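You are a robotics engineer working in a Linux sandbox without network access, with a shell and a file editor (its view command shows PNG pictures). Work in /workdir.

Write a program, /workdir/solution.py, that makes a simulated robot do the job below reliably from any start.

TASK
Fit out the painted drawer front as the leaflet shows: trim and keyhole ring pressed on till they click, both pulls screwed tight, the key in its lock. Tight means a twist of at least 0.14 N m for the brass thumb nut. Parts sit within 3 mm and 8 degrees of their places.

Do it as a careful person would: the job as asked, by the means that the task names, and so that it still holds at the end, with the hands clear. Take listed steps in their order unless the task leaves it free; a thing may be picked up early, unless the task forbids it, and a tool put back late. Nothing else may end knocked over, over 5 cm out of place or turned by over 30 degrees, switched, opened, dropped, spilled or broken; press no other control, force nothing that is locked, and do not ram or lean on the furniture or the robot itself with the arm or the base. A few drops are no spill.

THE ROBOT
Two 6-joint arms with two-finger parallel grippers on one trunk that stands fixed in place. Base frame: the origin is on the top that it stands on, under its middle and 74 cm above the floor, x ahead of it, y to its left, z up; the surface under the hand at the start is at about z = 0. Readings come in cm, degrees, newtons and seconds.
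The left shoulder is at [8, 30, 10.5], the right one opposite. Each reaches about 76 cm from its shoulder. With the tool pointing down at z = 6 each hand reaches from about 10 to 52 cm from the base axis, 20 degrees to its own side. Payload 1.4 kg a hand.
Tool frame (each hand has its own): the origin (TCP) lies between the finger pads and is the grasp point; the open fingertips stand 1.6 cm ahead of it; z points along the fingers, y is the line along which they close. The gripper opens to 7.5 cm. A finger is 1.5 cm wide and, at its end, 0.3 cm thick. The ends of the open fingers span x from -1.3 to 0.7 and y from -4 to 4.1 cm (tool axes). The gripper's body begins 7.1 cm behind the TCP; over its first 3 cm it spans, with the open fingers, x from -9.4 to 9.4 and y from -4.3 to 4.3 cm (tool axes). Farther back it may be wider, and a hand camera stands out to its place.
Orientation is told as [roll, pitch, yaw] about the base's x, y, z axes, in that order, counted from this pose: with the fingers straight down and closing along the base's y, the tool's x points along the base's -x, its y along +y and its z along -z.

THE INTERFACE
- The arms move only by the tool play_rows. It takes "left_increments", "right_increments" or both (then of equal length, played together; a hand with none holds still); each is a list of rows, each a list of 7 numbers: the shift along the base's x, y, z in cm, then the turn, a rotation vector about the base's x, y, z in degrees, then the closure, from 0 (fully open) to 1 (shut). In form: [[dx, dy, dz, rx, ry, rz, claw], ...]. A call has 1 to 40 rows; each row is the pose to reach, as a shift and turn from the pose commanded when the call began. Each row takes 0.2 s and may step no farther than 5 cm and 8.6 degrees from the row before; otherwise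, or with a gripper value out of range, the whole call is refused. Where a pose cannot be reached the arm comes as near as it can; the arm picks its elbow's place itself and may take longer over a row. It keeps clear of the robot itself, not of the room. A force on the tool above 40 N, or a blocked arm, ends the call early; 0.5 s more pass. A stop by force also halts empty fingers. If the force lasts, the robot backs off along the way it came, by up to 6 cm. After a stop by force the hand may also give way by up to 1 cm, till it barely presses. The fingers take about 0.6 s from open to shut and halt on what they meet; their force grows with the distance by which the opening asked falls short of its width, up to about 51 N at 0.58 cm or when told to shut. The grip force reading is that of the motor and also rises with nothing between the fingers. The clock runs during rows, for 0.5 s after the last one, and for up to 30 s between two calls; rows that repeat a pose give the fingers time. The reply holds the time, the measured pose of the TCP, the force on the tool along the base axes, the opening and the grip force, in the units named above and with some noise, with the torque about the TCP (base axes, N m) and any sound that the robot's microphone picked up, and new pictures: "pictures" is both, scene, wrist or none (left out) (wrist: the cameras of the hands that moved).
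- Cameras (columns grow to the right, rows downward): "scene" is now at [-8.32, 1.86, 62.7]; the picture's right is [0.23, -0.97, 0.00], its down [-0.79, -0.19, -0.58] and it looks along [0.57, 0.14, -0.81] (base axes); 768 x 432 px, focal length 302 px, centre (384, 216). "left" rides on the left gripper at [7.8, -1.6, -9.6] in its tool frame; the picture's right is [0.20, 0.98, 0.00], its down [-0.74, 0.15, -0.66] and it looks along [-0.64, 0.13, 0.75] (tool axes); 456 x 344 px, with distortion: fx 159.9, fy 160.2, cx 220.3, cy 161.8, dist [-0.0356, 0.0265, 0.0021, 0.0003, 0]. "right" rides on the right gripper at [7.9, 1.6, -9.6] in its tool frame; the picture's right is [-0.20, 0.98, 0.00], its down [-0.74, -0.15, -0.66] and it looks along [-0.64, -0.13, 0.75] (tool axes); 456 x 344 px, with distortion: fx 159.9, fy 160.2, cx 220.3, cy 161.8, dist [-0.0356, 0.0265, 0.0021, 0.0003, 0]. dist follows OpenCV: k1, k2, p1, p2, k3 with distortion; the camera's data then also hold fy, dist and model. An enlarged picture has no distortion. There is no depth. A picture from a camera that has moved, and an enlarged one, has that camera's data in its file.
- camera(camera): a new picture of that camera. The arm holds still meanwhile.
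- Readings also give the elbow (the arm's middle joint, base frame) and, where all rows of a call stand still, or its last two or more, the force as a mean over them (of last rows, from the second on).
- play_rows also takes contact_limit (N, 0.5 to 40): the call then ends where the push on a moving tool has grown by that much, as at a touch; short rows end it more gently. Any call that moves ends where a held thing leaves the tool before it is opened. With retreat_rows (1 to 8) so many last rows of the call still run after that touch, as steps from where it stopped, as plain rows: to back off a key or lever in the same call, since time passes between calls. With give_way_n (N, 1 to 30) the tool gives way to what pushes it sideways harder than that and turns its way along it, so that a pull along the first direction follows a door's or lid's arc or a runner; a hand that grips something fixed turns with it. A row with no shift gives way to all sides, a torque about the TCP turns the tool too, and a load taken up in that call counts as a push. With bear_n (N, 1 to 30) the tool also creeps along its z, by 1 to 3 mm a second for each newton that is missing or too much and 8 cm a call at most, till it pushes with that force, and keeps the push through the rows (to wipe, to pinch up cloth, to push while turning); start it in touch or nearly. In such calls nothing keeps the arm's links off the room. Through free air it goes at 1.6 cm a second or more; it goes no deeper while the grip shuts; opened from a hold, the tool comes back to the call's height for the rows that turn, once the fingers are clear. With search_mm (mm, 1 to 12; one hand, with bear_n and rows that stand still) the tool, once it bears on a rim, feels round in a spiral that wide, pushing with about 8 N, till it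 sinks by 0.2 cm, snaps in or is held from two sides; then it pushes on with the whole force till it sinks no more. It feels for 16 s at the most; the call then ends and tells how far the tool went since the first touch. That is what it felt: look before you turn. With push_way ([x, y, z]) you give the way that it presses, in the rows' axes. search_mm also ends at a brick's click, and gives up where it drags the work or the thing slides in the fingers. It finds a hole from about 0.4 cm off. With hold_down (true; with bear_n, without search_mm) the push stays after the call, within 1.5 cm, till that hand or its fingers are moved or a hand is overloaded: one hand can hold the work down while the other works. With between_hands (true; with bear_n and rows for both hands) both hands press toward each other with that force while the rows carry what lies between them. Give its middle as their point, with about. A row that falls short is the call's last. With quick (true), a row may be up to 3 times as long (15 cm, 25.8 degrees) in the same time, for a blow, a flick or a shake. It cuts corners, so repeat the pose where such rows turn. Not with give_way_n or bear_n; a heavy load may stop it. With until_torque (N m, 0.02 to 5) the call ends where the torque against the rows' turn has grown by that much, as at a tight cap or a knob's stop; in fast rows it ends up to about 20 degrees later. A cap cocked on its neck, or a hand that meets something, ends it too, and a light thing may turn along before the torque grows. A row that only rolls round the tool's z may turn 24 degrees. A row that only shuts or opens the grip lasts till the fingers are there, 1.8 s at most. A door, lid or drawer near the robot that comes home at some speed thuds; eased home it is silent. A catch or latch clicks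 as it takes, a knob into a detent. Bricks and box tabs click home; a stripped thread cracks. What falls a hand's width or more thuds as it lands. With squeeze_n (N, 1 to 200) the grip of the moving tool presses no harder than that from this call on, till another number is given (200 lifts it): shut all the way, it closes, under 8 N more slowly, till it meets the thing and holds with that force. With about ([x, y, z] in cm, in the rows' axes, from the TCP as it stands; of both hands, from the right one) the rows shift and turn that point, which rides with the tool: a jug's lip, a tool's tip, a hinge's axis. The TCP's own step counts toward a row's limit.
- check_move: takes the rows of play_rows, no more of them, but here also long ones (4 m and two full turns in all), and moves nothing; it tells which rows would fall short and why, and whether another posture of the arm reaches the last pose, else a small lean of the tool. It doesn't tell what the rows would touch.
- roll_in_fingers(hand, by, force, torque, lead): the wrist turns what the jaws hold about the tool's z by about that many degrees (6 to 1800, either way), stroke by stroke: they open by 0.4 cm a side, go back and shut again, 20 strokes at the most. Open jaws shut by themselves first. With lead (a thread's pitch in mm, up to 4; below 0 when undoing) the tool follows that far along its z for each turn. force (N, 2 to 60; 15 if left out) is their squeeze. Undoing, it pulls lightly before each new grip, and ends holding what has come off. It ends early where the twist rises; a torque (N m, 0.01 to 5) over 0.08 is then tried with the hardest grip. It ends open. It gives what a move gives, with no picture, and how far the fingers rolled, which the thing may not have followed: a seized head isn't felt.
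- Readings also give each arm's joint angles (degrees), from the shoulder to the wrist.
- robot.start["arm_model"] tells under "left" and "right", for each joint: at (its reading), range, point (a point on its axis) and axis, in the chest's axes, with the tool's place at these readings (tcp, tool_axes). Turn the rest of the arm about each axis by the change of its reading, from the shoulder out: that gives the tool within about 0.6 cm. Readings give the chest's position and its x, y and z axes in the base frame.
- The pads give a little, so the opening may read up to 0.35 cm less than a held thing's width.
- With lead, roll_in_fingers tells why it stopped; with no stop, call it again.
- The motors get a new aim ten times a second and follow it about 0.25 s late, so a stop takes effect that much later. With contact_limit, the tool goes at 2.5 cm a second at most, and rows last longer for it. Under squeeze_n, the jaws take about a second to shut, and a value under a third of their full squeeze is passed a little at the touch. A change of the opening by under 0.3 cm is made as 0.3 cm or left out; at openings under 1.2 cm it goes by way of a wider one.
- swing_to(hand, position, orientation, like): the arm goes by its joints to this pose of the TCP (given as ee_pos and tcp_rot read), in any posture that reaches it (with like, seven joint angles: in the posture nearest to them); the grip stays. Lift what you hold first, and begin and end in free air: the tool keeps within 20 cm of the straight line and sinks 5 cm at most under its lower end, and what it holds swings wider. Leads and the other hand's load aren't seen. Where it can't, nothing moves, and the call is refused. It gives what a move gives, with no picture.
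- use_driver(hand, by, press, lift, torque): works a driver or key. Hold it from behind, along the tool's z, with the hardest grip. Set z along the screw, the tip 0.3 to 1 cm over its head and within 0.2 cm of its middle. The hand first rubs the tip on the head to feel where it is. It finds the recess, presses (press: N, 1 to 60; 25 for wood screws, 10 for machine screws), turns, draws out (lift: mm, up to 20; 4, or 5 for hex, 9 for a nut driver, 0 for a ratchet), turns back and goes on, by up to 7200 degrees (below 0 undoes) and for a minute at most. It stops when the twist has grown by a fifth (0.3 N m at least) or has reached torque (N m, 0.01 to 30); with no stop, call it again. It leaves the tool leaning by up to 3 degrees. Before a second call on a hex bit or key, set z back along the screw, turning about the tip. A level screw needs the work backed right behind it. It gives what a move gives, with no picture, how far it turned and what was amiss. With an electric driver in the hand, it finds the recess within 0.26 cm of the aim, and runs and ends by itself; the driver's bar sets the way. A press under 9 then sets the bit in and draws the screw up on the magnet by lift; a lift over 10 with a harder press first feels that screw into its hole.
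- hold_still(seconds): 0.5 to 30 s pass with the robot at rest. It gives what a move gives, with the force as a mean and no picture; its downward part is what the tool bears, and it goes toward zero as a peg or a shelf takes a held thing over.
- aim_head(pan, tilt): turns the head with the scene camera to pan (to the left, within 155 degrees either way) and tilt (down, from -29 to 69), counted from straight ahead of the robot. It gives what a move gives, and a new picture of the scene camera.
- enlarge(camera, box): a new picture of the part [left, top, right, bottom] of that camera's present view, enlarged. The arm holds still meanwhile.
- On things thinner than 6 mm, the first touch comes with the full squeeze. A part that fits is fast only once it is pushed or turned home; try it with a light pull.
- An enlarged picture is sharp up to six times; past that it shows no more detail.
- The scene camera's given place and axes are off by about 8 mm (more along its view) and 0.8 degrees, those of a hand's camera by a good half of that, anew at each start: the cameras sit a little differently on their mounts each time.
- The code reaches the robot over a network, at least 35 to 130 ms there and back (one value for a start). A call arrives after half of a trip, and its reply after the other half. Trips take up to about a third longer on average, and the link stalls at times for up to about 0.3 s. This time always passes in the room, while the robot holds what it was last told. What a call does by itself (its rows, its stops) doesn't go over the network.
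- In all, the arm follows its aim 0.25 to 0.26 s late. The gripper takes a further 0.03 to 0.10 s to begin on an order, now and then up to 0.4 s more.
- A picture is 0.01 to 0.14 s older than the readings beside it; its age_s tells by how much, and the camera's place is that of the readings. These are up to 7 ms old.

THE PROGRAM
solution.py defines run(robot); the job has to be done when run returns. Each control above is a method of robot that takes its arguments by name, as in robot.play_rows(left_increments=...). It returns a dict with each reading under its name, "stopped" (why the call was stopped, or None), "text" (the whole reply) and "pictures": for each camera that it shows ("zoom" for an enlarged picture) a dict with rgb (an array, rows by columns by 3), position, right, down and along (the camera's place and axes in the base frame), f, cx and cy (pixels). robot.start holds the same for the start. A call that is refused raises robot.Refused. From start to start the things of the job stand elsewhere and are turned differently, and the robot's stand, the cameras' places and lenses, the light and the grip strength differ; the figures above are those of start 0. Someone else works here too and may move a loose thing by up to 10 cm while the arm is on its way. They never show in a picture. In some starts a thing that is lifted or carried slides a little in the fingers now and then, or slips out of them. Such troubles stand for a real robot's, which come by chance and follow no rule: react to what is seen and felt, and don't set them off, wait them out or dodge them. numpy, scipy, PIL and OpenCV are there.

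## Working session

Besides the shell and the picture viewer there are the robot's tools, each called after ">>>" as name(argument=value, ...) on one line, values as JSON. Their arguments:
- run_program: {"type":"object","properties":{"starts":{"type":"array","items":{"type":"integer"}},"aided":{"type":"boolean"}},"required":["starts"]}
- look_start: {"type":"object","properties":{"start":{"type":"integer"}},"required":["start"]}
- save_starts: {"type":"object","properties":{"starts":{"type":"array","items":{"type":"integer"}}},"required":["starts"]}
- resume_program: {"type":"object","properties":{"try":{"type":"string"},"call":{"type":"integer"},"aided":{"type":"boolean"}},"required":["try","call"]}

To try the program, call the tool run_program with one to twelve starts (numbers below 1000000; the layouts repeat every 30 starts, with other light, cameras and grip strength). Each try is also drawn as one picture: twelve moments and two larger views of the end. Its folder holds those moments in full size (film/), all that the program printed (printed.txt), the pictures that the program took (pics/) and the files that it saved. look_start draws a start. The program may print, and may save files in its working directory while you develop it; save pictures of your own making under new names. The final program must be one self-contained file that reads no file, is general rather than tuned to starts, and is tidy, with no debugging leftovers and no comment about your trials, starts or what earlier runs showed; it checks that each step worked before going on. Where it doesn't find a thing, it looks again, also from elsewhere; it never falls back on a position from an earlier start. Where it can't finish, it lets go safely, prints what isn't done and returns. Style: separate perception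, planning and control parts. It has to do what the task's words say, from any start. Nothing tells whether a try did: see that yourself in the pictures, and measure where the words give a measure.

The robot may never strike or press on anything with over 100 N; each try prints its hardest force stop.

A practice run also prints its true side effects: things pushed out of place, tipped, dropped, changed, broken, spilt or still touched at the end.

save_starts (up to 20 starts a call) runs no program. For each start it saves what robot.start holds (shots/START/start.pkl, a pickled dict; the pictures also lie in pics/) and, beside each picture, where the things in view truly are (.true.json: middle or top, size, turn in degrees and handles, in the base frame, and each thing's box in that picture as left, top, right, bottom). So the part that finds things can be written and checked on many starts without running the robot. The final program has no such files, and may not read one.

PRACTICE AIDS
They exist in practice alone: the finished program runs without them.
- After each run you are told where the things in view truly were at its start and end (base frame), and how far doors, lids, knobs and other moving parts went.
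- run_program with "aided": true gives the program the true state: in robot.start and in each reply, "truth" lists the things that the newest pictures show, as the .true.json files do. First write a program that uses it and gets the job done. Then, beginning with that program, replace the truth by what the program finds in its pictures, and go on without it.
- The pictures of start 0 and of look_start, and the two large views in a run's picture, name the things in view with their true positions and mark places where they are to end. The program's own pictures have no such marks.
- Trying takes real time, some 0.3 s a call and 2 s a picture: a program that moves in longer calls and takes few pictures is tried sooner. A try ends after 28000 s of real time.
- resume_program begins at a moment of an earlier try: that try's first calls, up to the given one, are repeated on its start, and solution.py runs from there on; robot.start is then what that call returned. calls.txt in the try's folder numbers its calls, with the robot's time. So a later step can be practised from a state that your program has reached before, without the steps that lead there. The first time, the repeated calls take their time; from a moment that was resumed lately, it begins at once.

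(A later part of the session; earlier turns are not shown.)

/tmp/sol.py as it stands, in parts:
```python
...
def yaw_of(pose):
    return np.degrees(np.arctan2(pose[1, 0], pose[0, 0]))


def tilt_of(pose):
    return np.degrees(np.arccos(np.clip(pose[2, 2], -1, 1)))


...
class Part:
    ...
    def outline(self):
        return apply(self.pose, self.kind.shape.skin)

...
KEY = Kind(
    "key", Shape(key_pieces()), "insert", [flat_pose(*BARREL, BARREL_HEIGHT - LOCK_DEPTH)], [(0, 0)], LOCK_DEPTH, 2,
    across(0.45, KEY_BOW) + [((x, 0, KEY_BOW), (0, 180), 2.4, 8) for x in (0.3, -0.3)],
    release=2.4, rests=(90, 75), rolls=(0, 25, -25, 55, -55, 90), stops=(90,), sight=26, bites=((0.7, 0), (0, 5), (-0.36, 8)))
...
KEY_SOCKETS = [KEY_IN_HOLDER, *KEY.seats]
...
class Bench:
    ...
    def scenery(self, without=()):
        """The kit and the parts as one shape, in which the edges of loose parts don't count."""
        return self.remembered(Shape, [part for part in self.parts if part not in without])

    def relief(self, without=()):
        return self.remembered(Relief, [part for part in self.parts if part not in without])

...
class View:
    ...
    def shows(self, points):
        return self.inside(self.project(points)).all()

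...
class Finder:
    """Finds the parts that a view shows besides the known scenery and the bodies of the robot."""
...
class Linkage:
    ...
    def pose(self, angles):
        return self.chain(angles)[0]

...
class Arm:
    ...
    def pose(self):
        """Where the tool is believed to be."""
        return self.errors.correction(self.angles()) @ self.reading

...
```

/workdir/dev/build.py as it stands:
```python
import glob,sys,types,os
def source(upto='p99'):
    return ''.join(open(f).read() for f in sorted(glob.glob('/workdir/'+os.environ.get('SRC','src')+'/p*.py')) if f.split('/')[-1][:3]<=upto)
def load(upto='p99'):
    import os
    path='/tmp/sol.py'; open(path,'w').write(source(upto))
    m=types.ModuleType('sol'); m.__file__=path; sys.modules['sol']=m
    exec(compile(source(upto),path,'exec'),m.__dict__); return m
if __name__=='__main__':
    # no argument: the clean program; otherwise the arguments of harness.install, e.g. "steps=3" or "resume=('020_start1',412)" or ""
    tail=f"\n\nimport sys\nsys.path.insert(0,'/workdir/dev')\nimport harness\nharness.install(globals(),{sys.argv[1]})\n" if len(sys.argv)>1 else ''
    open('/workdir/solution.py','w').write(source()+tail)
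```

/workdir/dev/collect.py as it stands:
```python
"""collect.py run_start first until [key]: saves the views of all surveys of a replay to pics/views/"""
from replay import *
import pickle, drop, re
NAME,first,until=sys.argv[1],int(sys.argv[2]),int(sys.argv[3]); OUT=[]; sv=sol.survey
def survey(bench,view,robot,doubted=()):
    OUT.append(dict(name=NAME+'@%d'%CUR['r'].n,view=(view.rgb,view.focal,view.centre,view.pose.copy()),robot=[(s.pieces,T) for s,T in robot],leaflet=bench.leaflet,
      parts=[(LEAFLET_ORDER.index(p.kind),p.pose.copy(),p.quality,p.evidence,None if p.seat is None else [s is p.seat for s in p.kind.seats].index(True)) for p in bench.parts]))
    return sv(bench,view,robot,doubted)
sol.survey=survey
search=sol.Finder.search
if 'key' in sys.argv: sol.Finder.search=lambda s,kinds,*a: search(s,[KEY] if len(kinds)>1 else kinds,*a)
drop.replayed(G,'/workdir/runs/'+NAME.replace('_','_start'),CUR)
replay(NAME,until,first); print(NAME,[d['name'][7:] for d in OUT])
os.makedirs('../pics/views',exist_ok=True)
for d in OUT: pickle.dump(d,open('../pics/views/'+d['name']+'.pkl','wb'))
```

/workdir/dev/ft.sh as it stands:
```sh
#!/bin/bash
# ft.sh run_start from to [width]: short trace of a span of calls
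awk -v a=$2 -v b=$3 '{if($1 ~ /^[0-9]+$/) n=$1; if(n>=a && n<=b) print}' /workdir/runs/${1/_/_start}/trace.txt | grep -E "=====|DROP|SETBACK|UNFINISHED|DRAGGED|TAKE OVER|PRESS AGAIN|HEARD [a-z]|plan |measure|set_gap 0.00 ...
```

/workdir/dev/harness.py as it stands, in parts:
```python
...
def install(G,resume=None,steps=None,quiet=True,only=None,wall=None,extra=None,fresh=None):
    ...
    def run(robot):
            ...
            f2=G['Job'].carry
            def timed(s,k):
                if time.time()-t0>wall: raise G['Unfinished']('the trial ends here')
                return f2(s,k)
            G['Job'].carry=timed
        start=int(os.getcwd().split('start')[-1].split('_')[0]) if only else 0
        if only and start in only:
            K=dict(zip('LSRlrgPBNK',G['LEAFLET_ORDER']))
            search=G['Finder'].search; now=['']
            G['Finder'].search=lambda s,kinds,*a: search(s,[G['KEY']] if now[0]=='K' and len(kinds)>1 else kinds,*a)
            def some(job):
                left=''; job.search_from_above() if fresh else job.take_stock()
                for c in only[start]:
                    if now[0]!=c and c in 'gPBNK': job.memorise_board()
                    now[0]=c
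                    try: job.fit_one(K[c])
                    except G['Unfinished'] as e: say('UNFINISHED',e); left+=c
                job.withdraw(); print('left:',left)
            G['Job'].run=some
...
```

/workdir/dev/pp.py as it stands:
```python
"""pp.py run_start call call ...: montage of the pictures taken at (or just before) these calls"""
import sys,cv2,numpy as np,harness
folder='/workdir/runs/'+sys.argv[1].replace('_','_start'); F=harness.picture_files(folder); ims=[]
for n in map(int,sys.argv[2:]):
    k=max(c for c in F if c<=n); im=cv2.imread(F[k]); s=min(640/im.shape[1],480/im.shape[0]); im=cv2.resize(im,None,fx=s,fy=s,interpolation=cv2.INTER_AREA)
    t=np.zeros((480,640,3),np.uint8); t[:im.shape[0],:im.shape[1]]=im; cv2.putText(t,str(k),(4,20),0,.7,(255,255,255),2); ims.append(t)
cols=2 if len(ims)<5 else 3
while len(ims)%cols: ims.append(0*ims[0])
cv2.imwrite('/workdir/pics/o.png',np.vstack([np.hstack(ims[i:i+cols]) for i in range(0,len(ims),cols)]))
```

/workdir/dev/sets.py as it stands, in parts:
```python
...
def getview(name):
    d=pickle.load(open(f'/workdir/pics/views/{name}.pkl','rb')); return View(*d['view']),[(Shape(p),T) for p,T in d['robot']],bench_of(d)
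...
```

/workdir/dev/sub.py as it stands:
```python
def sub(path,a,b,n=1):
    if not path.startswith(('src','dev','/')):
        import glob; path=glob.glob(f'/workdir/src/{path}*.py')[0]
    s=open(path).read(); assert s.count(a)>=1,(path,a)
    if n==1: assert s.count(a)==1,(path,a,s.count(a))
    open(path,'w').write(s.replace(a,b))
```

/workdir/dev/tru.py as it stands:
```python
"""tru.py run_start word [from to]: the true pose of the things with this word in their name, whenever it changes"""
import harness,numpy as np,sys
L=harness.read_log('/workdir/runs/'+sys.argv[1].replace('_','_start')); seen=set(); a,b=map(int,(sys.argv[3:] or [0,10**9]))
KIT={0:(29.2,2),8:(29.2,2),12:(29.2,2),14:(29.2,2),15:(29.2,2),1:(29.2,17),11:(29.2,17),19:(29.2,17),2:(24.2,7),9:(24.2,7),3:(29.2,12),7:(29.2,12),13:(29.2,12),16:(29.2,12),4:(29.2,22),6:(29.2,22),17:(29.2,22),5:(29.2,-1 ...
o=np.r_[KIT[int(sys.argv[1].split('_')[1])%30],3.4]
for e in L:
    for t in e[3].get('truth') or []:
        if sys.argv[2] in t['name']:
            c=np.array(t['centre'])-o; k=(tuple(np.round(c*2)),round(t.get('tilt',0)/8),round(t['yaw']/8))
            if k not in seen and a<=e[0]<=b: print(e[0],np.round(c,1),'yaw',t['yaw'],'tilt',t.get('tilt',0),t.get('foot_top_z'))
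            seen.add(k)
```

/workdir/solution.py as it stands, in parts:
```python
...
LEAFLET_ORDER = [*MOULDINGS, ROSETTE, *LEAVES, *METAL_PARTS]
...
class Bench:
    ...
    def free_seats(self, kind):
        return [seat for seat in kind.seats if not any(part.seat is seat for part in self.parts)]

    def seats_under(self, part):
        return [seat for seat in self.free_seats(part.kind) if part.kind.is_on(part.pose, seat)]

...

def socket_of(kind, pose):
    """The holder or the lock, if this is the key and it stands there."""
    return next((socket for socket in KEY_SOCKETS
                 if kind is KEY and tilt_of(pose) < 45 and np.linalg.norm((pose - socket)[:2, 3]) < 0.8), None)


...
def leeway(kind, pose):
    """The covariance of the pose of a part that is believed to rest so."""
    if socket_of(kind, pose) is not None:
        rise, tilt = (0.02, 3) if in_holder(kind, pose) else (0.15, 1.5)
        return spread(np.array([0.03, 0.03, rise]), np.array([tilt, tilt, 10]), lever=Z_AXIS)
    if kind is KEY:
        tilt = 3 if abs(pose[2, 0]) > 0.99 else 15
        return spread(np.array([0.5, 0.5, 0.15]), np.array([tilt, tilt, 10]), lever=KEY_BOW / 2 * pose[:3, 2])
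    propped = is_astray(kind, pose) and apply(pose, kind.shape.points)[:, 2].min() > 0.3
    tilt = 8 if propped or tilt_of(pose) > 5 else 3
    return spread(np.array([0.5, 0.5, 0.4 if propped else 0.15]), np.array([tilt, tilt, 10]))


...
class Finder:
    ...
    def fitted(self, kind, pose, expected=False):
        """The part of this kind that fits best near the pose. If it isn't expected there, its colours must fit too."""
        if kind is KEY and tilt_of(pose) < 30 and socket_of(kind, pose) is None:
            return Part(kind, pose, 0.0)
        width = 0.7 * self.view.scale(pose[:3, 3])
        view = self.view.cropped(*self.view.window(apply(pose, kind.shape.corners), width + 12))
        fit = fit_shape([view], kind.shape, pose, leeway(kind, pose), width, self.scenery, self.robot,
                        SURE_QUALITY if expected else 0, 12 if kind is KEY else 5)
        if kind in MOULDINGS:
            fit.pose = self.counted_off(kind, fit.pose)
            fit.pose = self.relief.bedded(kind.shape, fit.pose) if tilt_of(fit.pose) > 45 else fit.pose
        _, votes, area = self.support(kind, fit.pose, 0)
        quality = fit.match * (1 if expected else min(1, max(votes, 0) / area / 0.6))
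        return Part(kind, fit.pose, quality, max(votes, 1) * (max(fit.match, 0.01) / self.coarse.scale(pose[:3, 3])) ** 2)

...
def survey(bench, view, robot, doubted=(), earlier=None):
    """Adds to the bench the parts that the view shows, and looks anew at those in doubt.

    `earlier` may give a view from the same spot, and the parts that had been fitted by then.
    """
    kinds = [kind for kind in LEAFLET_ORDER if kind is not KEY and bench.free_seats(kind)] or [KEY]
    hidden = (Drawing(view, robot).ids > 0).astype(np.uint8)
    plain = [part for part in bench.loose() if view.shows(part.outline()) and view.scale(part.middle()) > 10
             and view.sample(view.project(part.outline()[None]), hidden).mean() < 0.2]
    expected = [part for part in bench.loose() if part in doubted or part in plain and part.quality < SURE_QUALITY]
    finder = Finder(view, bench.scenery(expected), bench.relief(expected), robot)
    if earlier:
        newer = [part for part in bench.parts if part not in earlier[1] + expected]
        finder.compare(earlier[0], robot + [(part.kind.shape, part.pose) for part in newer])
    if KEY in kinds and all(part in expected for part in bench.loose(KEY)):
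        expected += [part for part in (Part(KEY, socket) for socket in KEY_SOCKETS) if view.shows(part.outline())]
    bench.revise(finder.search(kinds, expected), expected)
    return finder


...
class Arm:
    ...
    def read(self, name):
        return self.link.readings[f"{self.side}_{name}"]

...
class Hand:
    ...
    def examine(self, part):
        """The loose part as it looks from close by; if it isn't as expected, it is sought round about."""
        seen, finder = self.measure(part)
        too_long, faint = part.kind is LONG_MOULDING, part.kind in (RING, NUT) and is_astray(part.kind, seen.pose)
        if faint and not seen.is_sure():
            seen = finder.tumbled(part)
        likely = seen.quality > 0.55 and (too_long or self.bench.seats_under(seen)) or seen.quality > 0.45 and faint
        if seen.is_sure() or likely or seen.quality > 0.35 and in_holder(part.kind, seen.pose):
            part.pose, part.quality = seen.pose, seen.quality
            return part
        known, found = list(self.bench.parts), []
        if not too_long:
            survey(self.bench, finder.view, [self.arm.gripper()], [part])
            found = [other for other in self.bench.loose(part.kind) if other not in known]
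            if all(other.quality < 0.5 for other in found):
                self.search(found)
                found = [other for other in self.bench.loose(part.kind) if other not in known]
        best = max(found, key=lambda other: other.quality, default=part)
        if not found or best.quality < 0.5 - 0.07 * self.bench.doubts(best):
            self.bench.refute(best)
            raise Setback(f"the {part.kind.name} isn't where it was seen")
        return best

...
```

```bash
cd /workdir/dev; ./ft.sh 036_102 533 640 170 | head -48; echo; ./ft.sh 036_98 610 700 170 | head -30
```

```text
533 DROP a key [.43 -.13 1.6]
535 SETBACK the held thing left the tool
 key [14.7 22.6 -1.8] y2 t90 q.50 
 key [-1.9 .43 1.9] y166 t105 q.57 
551 plan key [-1.9 .43 2.0] y166 t105 q.57 left cost 58.1 take [2.4 -.25 2.2] y-9 l1 -> STOP [-3.4 .45 .35] y-150 t90 [-7.2 -1.6 1.6] y-150 l15
554 measure m.87 -> key [-1.4 .12 2.8] y166 t124 q.26
558 SETBACK the key isn't where it was seen
 key [-1.9 .33 1.9] y-175 t105 q.60 
574 plan key [-1.9 .33 2.0] y-175 t105 q.60 left cost 60.0 take [2.6 -.14 2.2] y-6 l8 -> STOP [-3.4 .45 .35] y-150 t90 [-7.3 -1.7 1.6] y-150 l8
577 measure m.87 -> key [-1.3 .04 3.1] y-179 t131 q.24
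581 SETBACK the key isn't where it was seen
 key [-2.0 .17 1.9] y-174 t105 q.57 
597 plan key [-2.0 .17 2.0] y-174 t105 q.57 right cost 61.5 take [2.4 -.13 2.2] y-4 l3 -> STOP [4.5 -4.5 .35] y60 t90 [6.6 -.8 1.6] y60 l15
600 measure m.87 -> key [-2.0 .66 2.6] y-158 t116 q.24
604 SETBACK the key isn't where it was seen
 key [14.3 22.2 -1.8] y99 t77 q.37 
 key [-1.4 .57 1.3] y149 t105 q.61 
620 plan key [-1.4 .57 1.3] y149 t105 q.61 right cost 66.5 take [2.9 -.42 1.7] y-12 l5 -> STOP [4.5 -4.5 .35] y60 t90 [6.6 -.89 2.] y60 l15
623 measure m.87 -> key [-1.5 1.2 1.9] y177 t117 q.21
627 SETBACK the key isn't where it was seen

610 DROP l key [20.4 -38.6 .46]
612 SETBACK the held thing left the tool
 nut [14.2 -34.8 -2.1] y141 t0 q.91 
 rosette [20.0 -31.4 -1.9] y135 t0 q.88 
 rosette [19.2 -24.9 -2.] y180 t1 q.83 
 long [14.6 .03 -1.9] y180 t0 q.98 
 long [19.4 .02 -1.9] y180 t0 q.97 
 short [11.0 -29.0 -2.2] y-90 t0 q.97 
 right leaf [8.2 -38.6 -2.1] y-0 t0 q.94 
635 plan key [16.5 -28. -1.9] y-0 t0 q1.0 right cost 2.1 take [16.5 -27.9 2.9] y-90 l0 -> seat [.4 0. -1.2] y180 t0 [.4 -.05 3.7] y90 l0
638 measure m.93 -> key [16.5 -28. -1.9] y-0 t0 q.00
 short [10.6 -29.0 -2.1] y-90 t1 q.96 
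642 SETBACK the key isn't where it was seen
 long [14.6 .03 -1.9] y180 t0 q.98 
 long [19.4 .02 -2.] y180 t0 q.97 
 right leaf [8.3 -38.6 -2.1] y-0 t0 q.93 
 long [14.6 .03 -1.9] y180 t0 q.99 
 long [19.4 .02 -1.9] y180 t0 q.96 
 right leaf [8.3 -38.6 -2.1] y-0 t0 q.92 
 right leaf [8.1 -38.6 -2.0] y0 t1 q.98 
 long [14.6 .1 -2.] y-180 t0 q.99 
 long [19.3 .1 -1.9] y-180 t1 q.98 
 key [-20.7 -35.0 -3.4] y-19 t72 q.45 
699 SETBACK the key can't be taken where it lies
```

```bash
cd /workdir/dev; ./ft.sh 036_101 645 800 170 | head -50; python3 tru.py 036_102 "left carved" | tail -3
```

```text
645 DROP a key [.49 -.17 1.0]
647 SETBACK the held thing left the tool
649 HEARD None slip
649 SETBACK slip
649 PRINT Setback: slip
 long [14.6 -.02 -1.9] y-180 t1 q.97 
 rosette [18.8 -23.6 -2.0] y170 t0 q.92 
 right leaf [7.7 -39.9 -2.1] y-117 t0 q.96 
 short [9.7 -28.8 -1.9] y-113 t1 q.93 
 nut [15.9 -36.4 -.45] y161 t122 q.89 
 nut [15.8 -41.7 -2.1] y149 t1 q.86 
 rosette [20.1 -31.5 -2.0] y135 t0 q.84 
 key [-1.2 -.63 1.8] y-80 t107 q.64 
663 plan key [-1.2 -.63 1.8] y-80 t107 q.64 left cost .0 take [2.8 .8 3.0] y-30 l0 -> STOP [1.6 -3.4 1.8] y-80 t107 [5.7 -2.0 3.0] y-30 l0
666 measure m.85 -> key [-.63 .33 3.3] y-106 t139 q.30
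 short [9.7 -28.8 -1.9] y-113 t1 q.92 
670 SETBACK the key isn't where it was seen
 right leaf [7.8 -39.9 -2.1] y-117 t0 q.96 
 nut [15.9 -36.4 -.46] y162 t123 q.90 
 nut [15.8 -41.7 -2.1] y155 t1 q.85 
 rosette [20.1 -31.5 -2.0] y135 t0 q.85 
 key [-1.2 -.65 1.8] y-80 t107 q.66 
684 plan key [-1.2 -.65 1.8] y-80 t107 q.66 left cost .1 take [2.9 .78 3.0] y15 l0 -> STOP [1.6 -3.4 1.8] y-80 t107 [5.7 -2.0 3.0] y15 l0
687 measure m.88 -> key [-.6 -.32 2.9] y-89 t134 q.32
691 SETBACK the key isn't where it was seen
 rosette [20.2 -31.6 -2.0] y136 t1 q.94 
 right leaf [7.8 -39.9 -2.2] y-117 t1 q.95 
 nut [15.9 -36.4 -.46] y163 t123 q.88 
 nut [15.9 -41.7 -2.1] y153 t1 q.87 
 key [-1.2 -.62 1.8] y-80 t107 q.63 
705 plan key [-1.2 -.62 1.8] y-80 t107 q.63 left cost .1 take [2.9 .79 3.0] y-75 l0 -> STOP [1.6 -3.4 1.8] y-80 t107 [5.7 -2.0 3.0] y-75 l0
708 measure m.87 -> key [-.78 -.87 3.1] y-88 t142 q.17
 key [-19.6 -46.5 -3.2] y-16 t75 q.42 
712 SETBACK the key isn't where it was seen
 key [12.2 -47. -3.2] y150 t90 q.37 
722 plan key [12.2 -47. -3.1] y150 t90 q.37 right cost 36.1 take [8.1 -50.4 -1.6] y39 l30 -> seat [.4 0. -1.2] y0 t0 [-1.1 0. 4.1] y180 l60
725 measure m.70/.70 -> key [12.6 -46.9 -3.3] y-158 t85 q.03
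 right leaf [7.7 -39.3 -2.1] y-117 t0 q.90 
 key [28.4 50.2 -3.1] y-5 t90 q.37 
729 SETBACK the key isn't where it was seen
 nut [15.9 -41.5 -2.2] y154 t2 q.86 
 nut [15.9 -36.7 -.49] y161 t121 q.64 
 nut [16. -36.4 -.5] y161 t122 q.89 
 key [-1.2 -.27 1.8] y-85 t107 q.65 
743 plan key [-1.2 -.27 1.8] y-85 t107 q.65 left cost .4 take [2.9 .83 2.9] y60 l0 -> STOP [1.5 -3.1 1.8] y-85 t107 [5.7 -2. 2.9] y60 l0
746 measure m.87 -> key [-1.0 -.52 1.8] y-72 t108 q.19
750 SETBACK the key isn't where it was seen
 key [10.2 -47.7 -3.5] y-82 t69 q.31 
759 plan key [10.2 -47.7 -3.2] y-82 t69 q.31 right cost .0 take [5.9 -48.3 .97] y0 l0 -> STOP [10.2 -43.7 -3.2] y-82 t69 [5.9 -44.3 .97] y0 l0
762 measure m.83 -> key [10.0 -48.9 -3.8] y-90 t58 q.44
29 [ 9.4 33.2  1.5] yaw -99.0 tilt 1 [4.3, 5.6]
32 [ 8.5 20.5  5.3] yaw -96.0 tilt 0 [8.0, 9.3]
33 [10.4 21.   0.1] yaw -92.0 tilt 25 [1.4, 5.5]
```

```bash
cd /workdir/dev; sed -i 's/def survey(bench,view,robot,doubted=()):/def survey(bench,view,robot,doubted=(),earlier=None):/; s/return sv(bench,view,robot,doubted)/return sv(bench,view,robot,doubted,earlier)/' collect.py; cat replay.py; cat sets.py | head -40; sed -n '/DROP a key \[ 0.43/,+22p' ../runs/036_start102/trace.txt | cut -c1-170; python3 pp.py 036_102 539 540 554 555
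```

```text
"""replay(run_start, until): replays from the last checkpoint; returns job and the list of looks."""
import sys,os; sys.path.insert(0,'/workdir/dev')
from hd import *
import harness, sol
G=vars(sol); LOOKS_=[]; CUR={}
_look=sol.Hand.look
def look(s,points=None):
    v=_look(s,points); LOOKS_.append(dict(n=CUR['r'].n,views=v,hand=s,tool=s.arm.pose(),gap=s.arm.gap(),scenery=s.bench.scenery(),held=s.held,grip=s.grip,first=s.first_grip,parts=[(p.kind,p.pose.copy(),p.seat is not None) for p in s.bench.parts])); return v
sol.Hand.look=look
_watch=sol.Hand.watch
def watch(s,goal=None):
    r=_watch(s,goal); LOOKS_[-1].update(grip=s.grip,goal=goal); return r
sol.Hand.watch=watch
def replay(name,until,first=None,say=False):
    folder='/workdir/runs/'+name.replace('_','_start'); LOOKS_.clear()
    n=max(int(f.split('job_')[1][:-4]) for f in glob.glob(folder+'/job_*.pkl') if int(f.split('job_')[1][:-4])<=(first or until))
    r=CUR['r']=harness.Replay(folder,n,until); job=harness.thaw(G,f'{folder}/job_{n}.pkl',r)
    line=[l for l in open(folder+'/trace.txt') if l.split()[:1]==[str(n)] and '=====' in l][-1]
    kind=next(k for k in LEAFLET_ORDER if '= '+k.name in line)
    sol.print=lambda *a: None
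    try: job.fit_one(kind)
    except (harness.Done,Unfinished): pass
    return job,{l['n']:l for l in LOOKS_}
def draw(l,which=-1,scale=1,loose=False,extra=(),size=None):
    v=l['views'][which]; k=scale; im=cv2.resize(v.rgb,None,fx=k,fy=k,interpolation=cv2.INTER_CUBIC)
    B=[(l['scenery'],np.eye(4))]+([(l['held'].kind.shape,l['tool']@l['grip'])] if l['held'] else [])+list(extra)+[(gripper_shape(l['gap']),l['tool'])]
    d=Drawing(v,B)
    for i,c in zip(range(len(B)),[(0,255,255)]+[(0,255,0)]*(len(B)-2)+[(255,0,255)]):
        e=d.edges(i,4./k*1.5)
        if e is not None:
            for p in e.pixels*k: im[int(p[1]),int(p[0])]=c
    cv2.putText(im,str(l['n']),(4,16),0,.55,(255,255,255),2)
    return im if size is None else cv2.resize(im,size,interpolation=cv2.INTER_AREA)
def sheet(ims,cols):
    while len(ims)%cols: ims.append(0*ims[0])
    save(np.vstack([np.hstack(ims[i:i+cols]) for i in range(0,len(ims),cols)]))
from hd import *
import pickle, sol, os, sys
def bench_of(d):
    b=Bench(); b.parts=[Part(LEAFLET_ORDER[k],p,q,e,None if s is None else LEAFLET_ORDER[k].seats[s]) for k,p,q,e,s in d['parts']]; b.leaflet=d.get('leaflet',[]); return b
def show(v,bodies,k=1,hide=()):
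    im=cv2.resize(v.rgb,None,fx=k,fy=k,interpolation=cv2.INTER_CUBIC); d=Drawing(v,list(bodies)+list(hide))
    for i in range(len(bodies)):
        e=d.edges(i,5/k)
        if e is not None:
            for p in e.pixels*k: im[int(p[1]),int(p[0])]=(0,255,0)
    return im
def sheet(ims,cols):
    while len(ims)%cols: ims.append(0*ims[0])
    save(np.vstack([np.hstack(ims[i:i+cols]) for i in range(0,len(ims),cols)]))
def getview(name):
    d=pickle.load(open(f'/workdir/pics/views/{name}.pkl','rb')); return View(*d['view']),[(Shape(p),T) for p,T in d['robot']],bench_of(d)
def around(v,place,r=5.5,size=300,im=None):
    c=v.project(np.array(place,float)); k=size/(2*r*v.scale(np.array(place,float)))
    return cv2.warpAffine(v.rgb if im is None else im,np.array([[k,0,size/2-k*c[0]],[0,k,size/2-k*c[1]]]),(size,size),flags=cv2.INTER_CUBIC)
def label(im,t): cv2.putText(im,t,(4,16),0,.5,(255,255,255),1); return im
 533    502   984 DROP a key [ 0.43 -0.13  1.66]
 535    505   989 SETBACK the held thing left the tool
 535    505   989 PRINT Setback: the held thing left the tool
 535    505   989 BACK OFF right F[-0.1  0.2  1.3] M[ 0.02  0.03 -0.02] gap0.0 g34.9 s[0. 0. 0.]
 536    506   991   set_gap 1.00 [-0.87 -0.13  6.91] y-179 l59 F[ 0.2 -0.4 -0.8] M[ 0.   -0.01  0.  ] gap0.99 g0.0 s[-0.01  0.02 -0.01]
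 537    507   992 search_near [-0.88 -0.11  0.  ]
 538    512   996  travel right [-2.25 -1.56 12.2 ] y60 l10 miss [-0.14  0.15  0.42] 5s
 539    512   997   look loc[ 0.02  0.    0.13  0.18 -0.21  0.07] m0.91
 543    512  1005 survey: 
       key [14.77 22.64 -1.81] y2 t90 q0.50 
       lost: [] known 17
 544    521  1014  travel right [ -3.29 -50.64  17.32] y-44 l24 miss [ 0.07  0.15 -0.13] 9s
 551    522  1024 overview m0.90 [1608  618]
 551    522  1026 survey: 
       key [-1.94  0.43  1.95] y166 t105 q0.57 
       lost: ['key'] known 17
 551    522  1028 plan key [-1.94  0.43  2.07] y166 t105 q0.57 left cost 58.1 take [ 2.48 -0.25  2.22] y-9 l1 -> STOP [-3.49  0.45  0.35] y-150 t90 [-7.2  -1.69  1.65] y-
 552    532  1036  travel left [ 2.75 -0.66  7.19] y-9 l1 miss [ 0.01 -0.18  0.06] 10s
 554    532  1039   measure loc[-0.15  0.01 -0.14  0.39  0.41  0.1 ] m0.87 -> key [-1.41  0.12  2.88] y166 t124 q0.26 d [ 0.54 -0.31  0.82  4.69 18.51  0.22]
 554    532  1040 survey: 
       lost: ['key'] known 16
 558    532  1048 survey: 
       lost: [] known 16
```

View /workdir/pics/o.png

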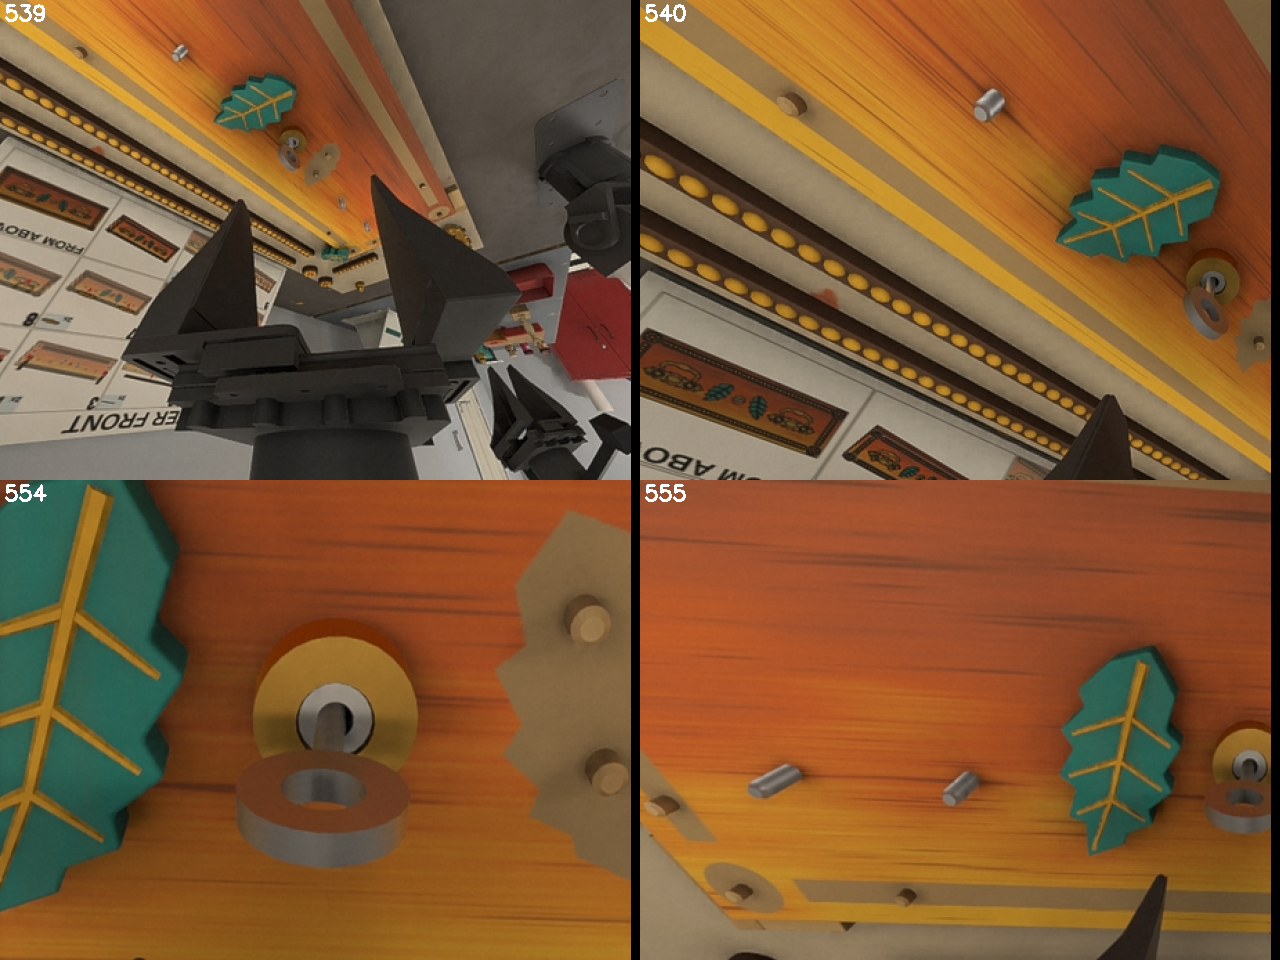

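```bash
cd /workdir/dev; (timeout 200 python3 collect.py 036_102 482 560 key; timeout 200 python3 collect.py 036_101 629 672 key) 2>&1 | tail -4; cat > t.py <<'E'
from sets import *
import glob
for f in sorted(glob.glob('../pics/views/036_10[12]@*.pkl')):
    n=f.split('/')[-1][:-4]; v,robot,b=getview(n)
    b.parts=[p for p in b.parts if p.kind is not KEY]
    fd=Finder(v,b.scenery(),b.relief(),robot)
    ex=[p for p in (Part(KEY,s) for s in KEY_SOCKETS) if v.shows(p.outline())]
    th=fd.search([KEY],ex)
    print(n,len(ex),[[(p.pose[:3,3].round(1).tolist(),round(yaw_of(p.pose)),round(tilt_of(p.pose)),round(p.quality,2),round(p.evidence,2)) for p in t[:2]] for t in th])
E
timeout 300 python3 t.py
```

```text
036_102 ['@508', '@516', '@520', '@543', '@551', '@554', '@558']
036_101 ['@657', '@663', '@666', '@670']
036_101@657 1 [[([0.4, -0.0, -1.0], 77, 3, np.float64(0.6), np.float64(0.06))]]
036_101@663 2 [[([4.1, 1.1, 0.7], -76, 73, np.float64(0.4), np.float64(0.34)), ([0.4, 0.0, -1.3], 90, 1, np.float64(0.67), np.float64(0.27))], [([20.3, -38.5, -2.0], 0, 2, np.float64(0.16), np.float64(0.0))]]
036_101@666 1 [[([0.4, -0.1, -1.2], 71, 5, np.float64(0.76), np.float64(0.38))]]
036_101@670 2 [[([20.3, -38.5, -2.0], 45, 0, np.float64(0.05), np.float64(0.0))], [([0.4, -0.0, -1.3], 55, 3, np.float64(0.39), np.float64(0.08))]]
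036_102@508 1 [[([0.2, 0.3, 1.5], 42, 91, np.float64(0.63), np.float64(2.05)), ([0.2, 0.3, 1.5], 48, 91, np.float64(0.63), np.float64(2.01))], [([14.5, 22.8, -1.9], 148, 75, np.float64(0.36), np.float64(0.66)), ([14.3, 22.6, -1.7], 125, 79, np.float64(0.34), np.float64(0.65))], [([0.4, 0.0, -1.3], 0, 1, np.float64(0.26), np.float64(0.02))]]
036_102@516 2 [[([0.2, 0.3, 1.4], 7, 90, np.float64(0.58), np.float64(1.19)), ([-0.2, 0.3, 1.9], 5, 90, np.float64(0.58), np.float64(1.15))], [([20.3, -38.5, -2.0], 50, 0, np.float64(0.19), np.float64(0.0))], [([0.4, 0.0, -1.2], 95, 0, np.float64(0.32), np.float64(0.01))]]
036_102@520 0 [[([0.2, 0.3, 1.6], 85, 90, np.float64(0.42), np.float64(0.98)), ([0.2, 0.3, 1.6], 83, 90, np.float64(0.42), np.float64(0.95))]]
036_102@543 1 [[([0.4, 0.0, -1.2], 0, 4, np.float64(0.72), np.float64(0.68))], [([-20.3, 29.8, -3.3], -162, 76, np.float64(0.43), np.float64(0.47)), ([-20.2, 29.3, -3.8], -164, 63, np.float64(0.3), np.float64(0.42))], [([14.8, 22.6, -1.8], 2, 90, np.float64(0.5), np.float64(0.8)), ([14.3, 22.8, -1.7], -131, 90, np.float64(0.45), np.float64(0.77))]]
036_102@551 2 [[([20.3, -38.5, -2.0], 51, 0, np.float64(0.22), np.float64(0.0))], [([0.4, 0.0, -1.1], 1, 4, np.float64(0.71), np.float64(0.58))]]
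036_102@554 1 [[([0.4, 0.1, -1.1], 0, 4, np.float64(0.75), np.float64(0.41))]]
036_102@558 1 [[([0.4, 0.0, -1.1], 0, 4, np.float64(0.74), np.float64(0.8))]]
```

```bash
cd /workdir/dev; python3 - <<'E'
from sub import sub
sub('p35','''        if kind is KEY and tilt_of(pose) < 30 and socket_of(kind, pose) is None:
            return''','''        if is_standing_key(kind, pose) and not expected:
            return''')
sub('p35','''def socket_of(kind, pose):
    """The holder or the lock, if this is the key and it stands there."""
    return next((socket for socket in KEY_SOCKETS
                 if kind is KEY and tilt_of(pose) < 45 and np.linalg.norm((pose - socket)[:2, 3]) < 0.8), None)
''','''def is_standing_key(kind, pose):
    return kind is KEY and tilt_of(pose) < 35


def socket_of(kind, pose):
    """The holder or the lock, if this is the key and it stands there."""
    return next((socket for socket in KEY_SOCKETS
                 if is_standing_key(kind, pose) and np.linalg.norm((pose - socket)[:2, 3]) < 0.8), None)
''')
sub('p35','''        tilt = 3 if abs(pose[2, 0]) > 0.99 else 15
''','''        tilt = 3 if max(abs(pose[2, 0]), pose[2, 2]) > 0.99 else 15
''')
sub('p80','''        likely = seen.quality > 0.55 and (too_long or self.bench.seats_under(seen)) or seen.quality > 0.45 and faint
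''','''        placed = too_long or self.bench.seats_under(seen) or is_standing_key(seen.kind, seen.pose)
        likely = seen.quality > 0.55 and placed or seen.quality > 0.45 and faint
''')
sub('p35','''    kinds = [kind for kind in LEAFLET_ORDER if kind is not KEY and bench.free_seats(kind)] or [KEY]
''','''    kinds = bench.sought_kinds()
''')
sub('p28','''    def seats_under(self, part):''','''    def sought_kinds(self):
        """The kinds of part that are still wanted; the key, which much else resembles, only when it is the last."""
        return [kind for kind in LEAFLET_ORDER if kind is not KEY and self.free_seats(kind)] or [KEY]

    def seats_under(self, part):''')
sub('/workdir/dev/harness.py','''            search=G['Finder'].search; now=['']
            G['Finder'].search=lambda s,kinds,*a: search(s,[G['KEY']] if now[0]=='K' and len(kinds)>1 else kinds,*a)
''','''            sought=G['Bench'].sought_kinds; now=['']
            G['Bench'].sought_kinds=lambda s: [G['KEY']] if now[0]=='K' else sought(s)
''')
E
timeout 300 python3 t.py | cut -c1-150 | tail -4; cd ..; python3 dev/build.py; tail -8 solution.py; grep -c "harness\|open(" solution.py; python3 -c "
import ast;ast.parse(open('solution.py').read());print('ok')"; cp -r src src_037
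```

```text
036_102@543 1 [[([0.4, 0.0, -1.2], 0, 4, np.float64(0.72), np.float64(0.68))], [([-20.3, 29.8, -3.3], -162, 76, np.float64(0.43), np.float64(0.47)), (
036_102@551 2 [[([20.3, -38.5, -2.0], 51, 0, np.float64(0.22), np.float64(0.0))], [([0.4, 0.0, -1.1], 1, 4, np.float64(0.71), np.float64(0.58))]]
036_102@554 1 [[([0.4, 0.1, -1.1], 0, 4, np.float64(0.75), np.float64(0.41))]]
036_102@558 1 [[([0.4, 0.0, -1.1], 0, 4, np.float64(0.74), np.float64(0.8))]]

def run(robot):
    try:
        job = Job(robot)
    except Setback as reason:
        print(f"Nothing is fitted, as {reason}.")
    else:
        job.run()
0
ok
```

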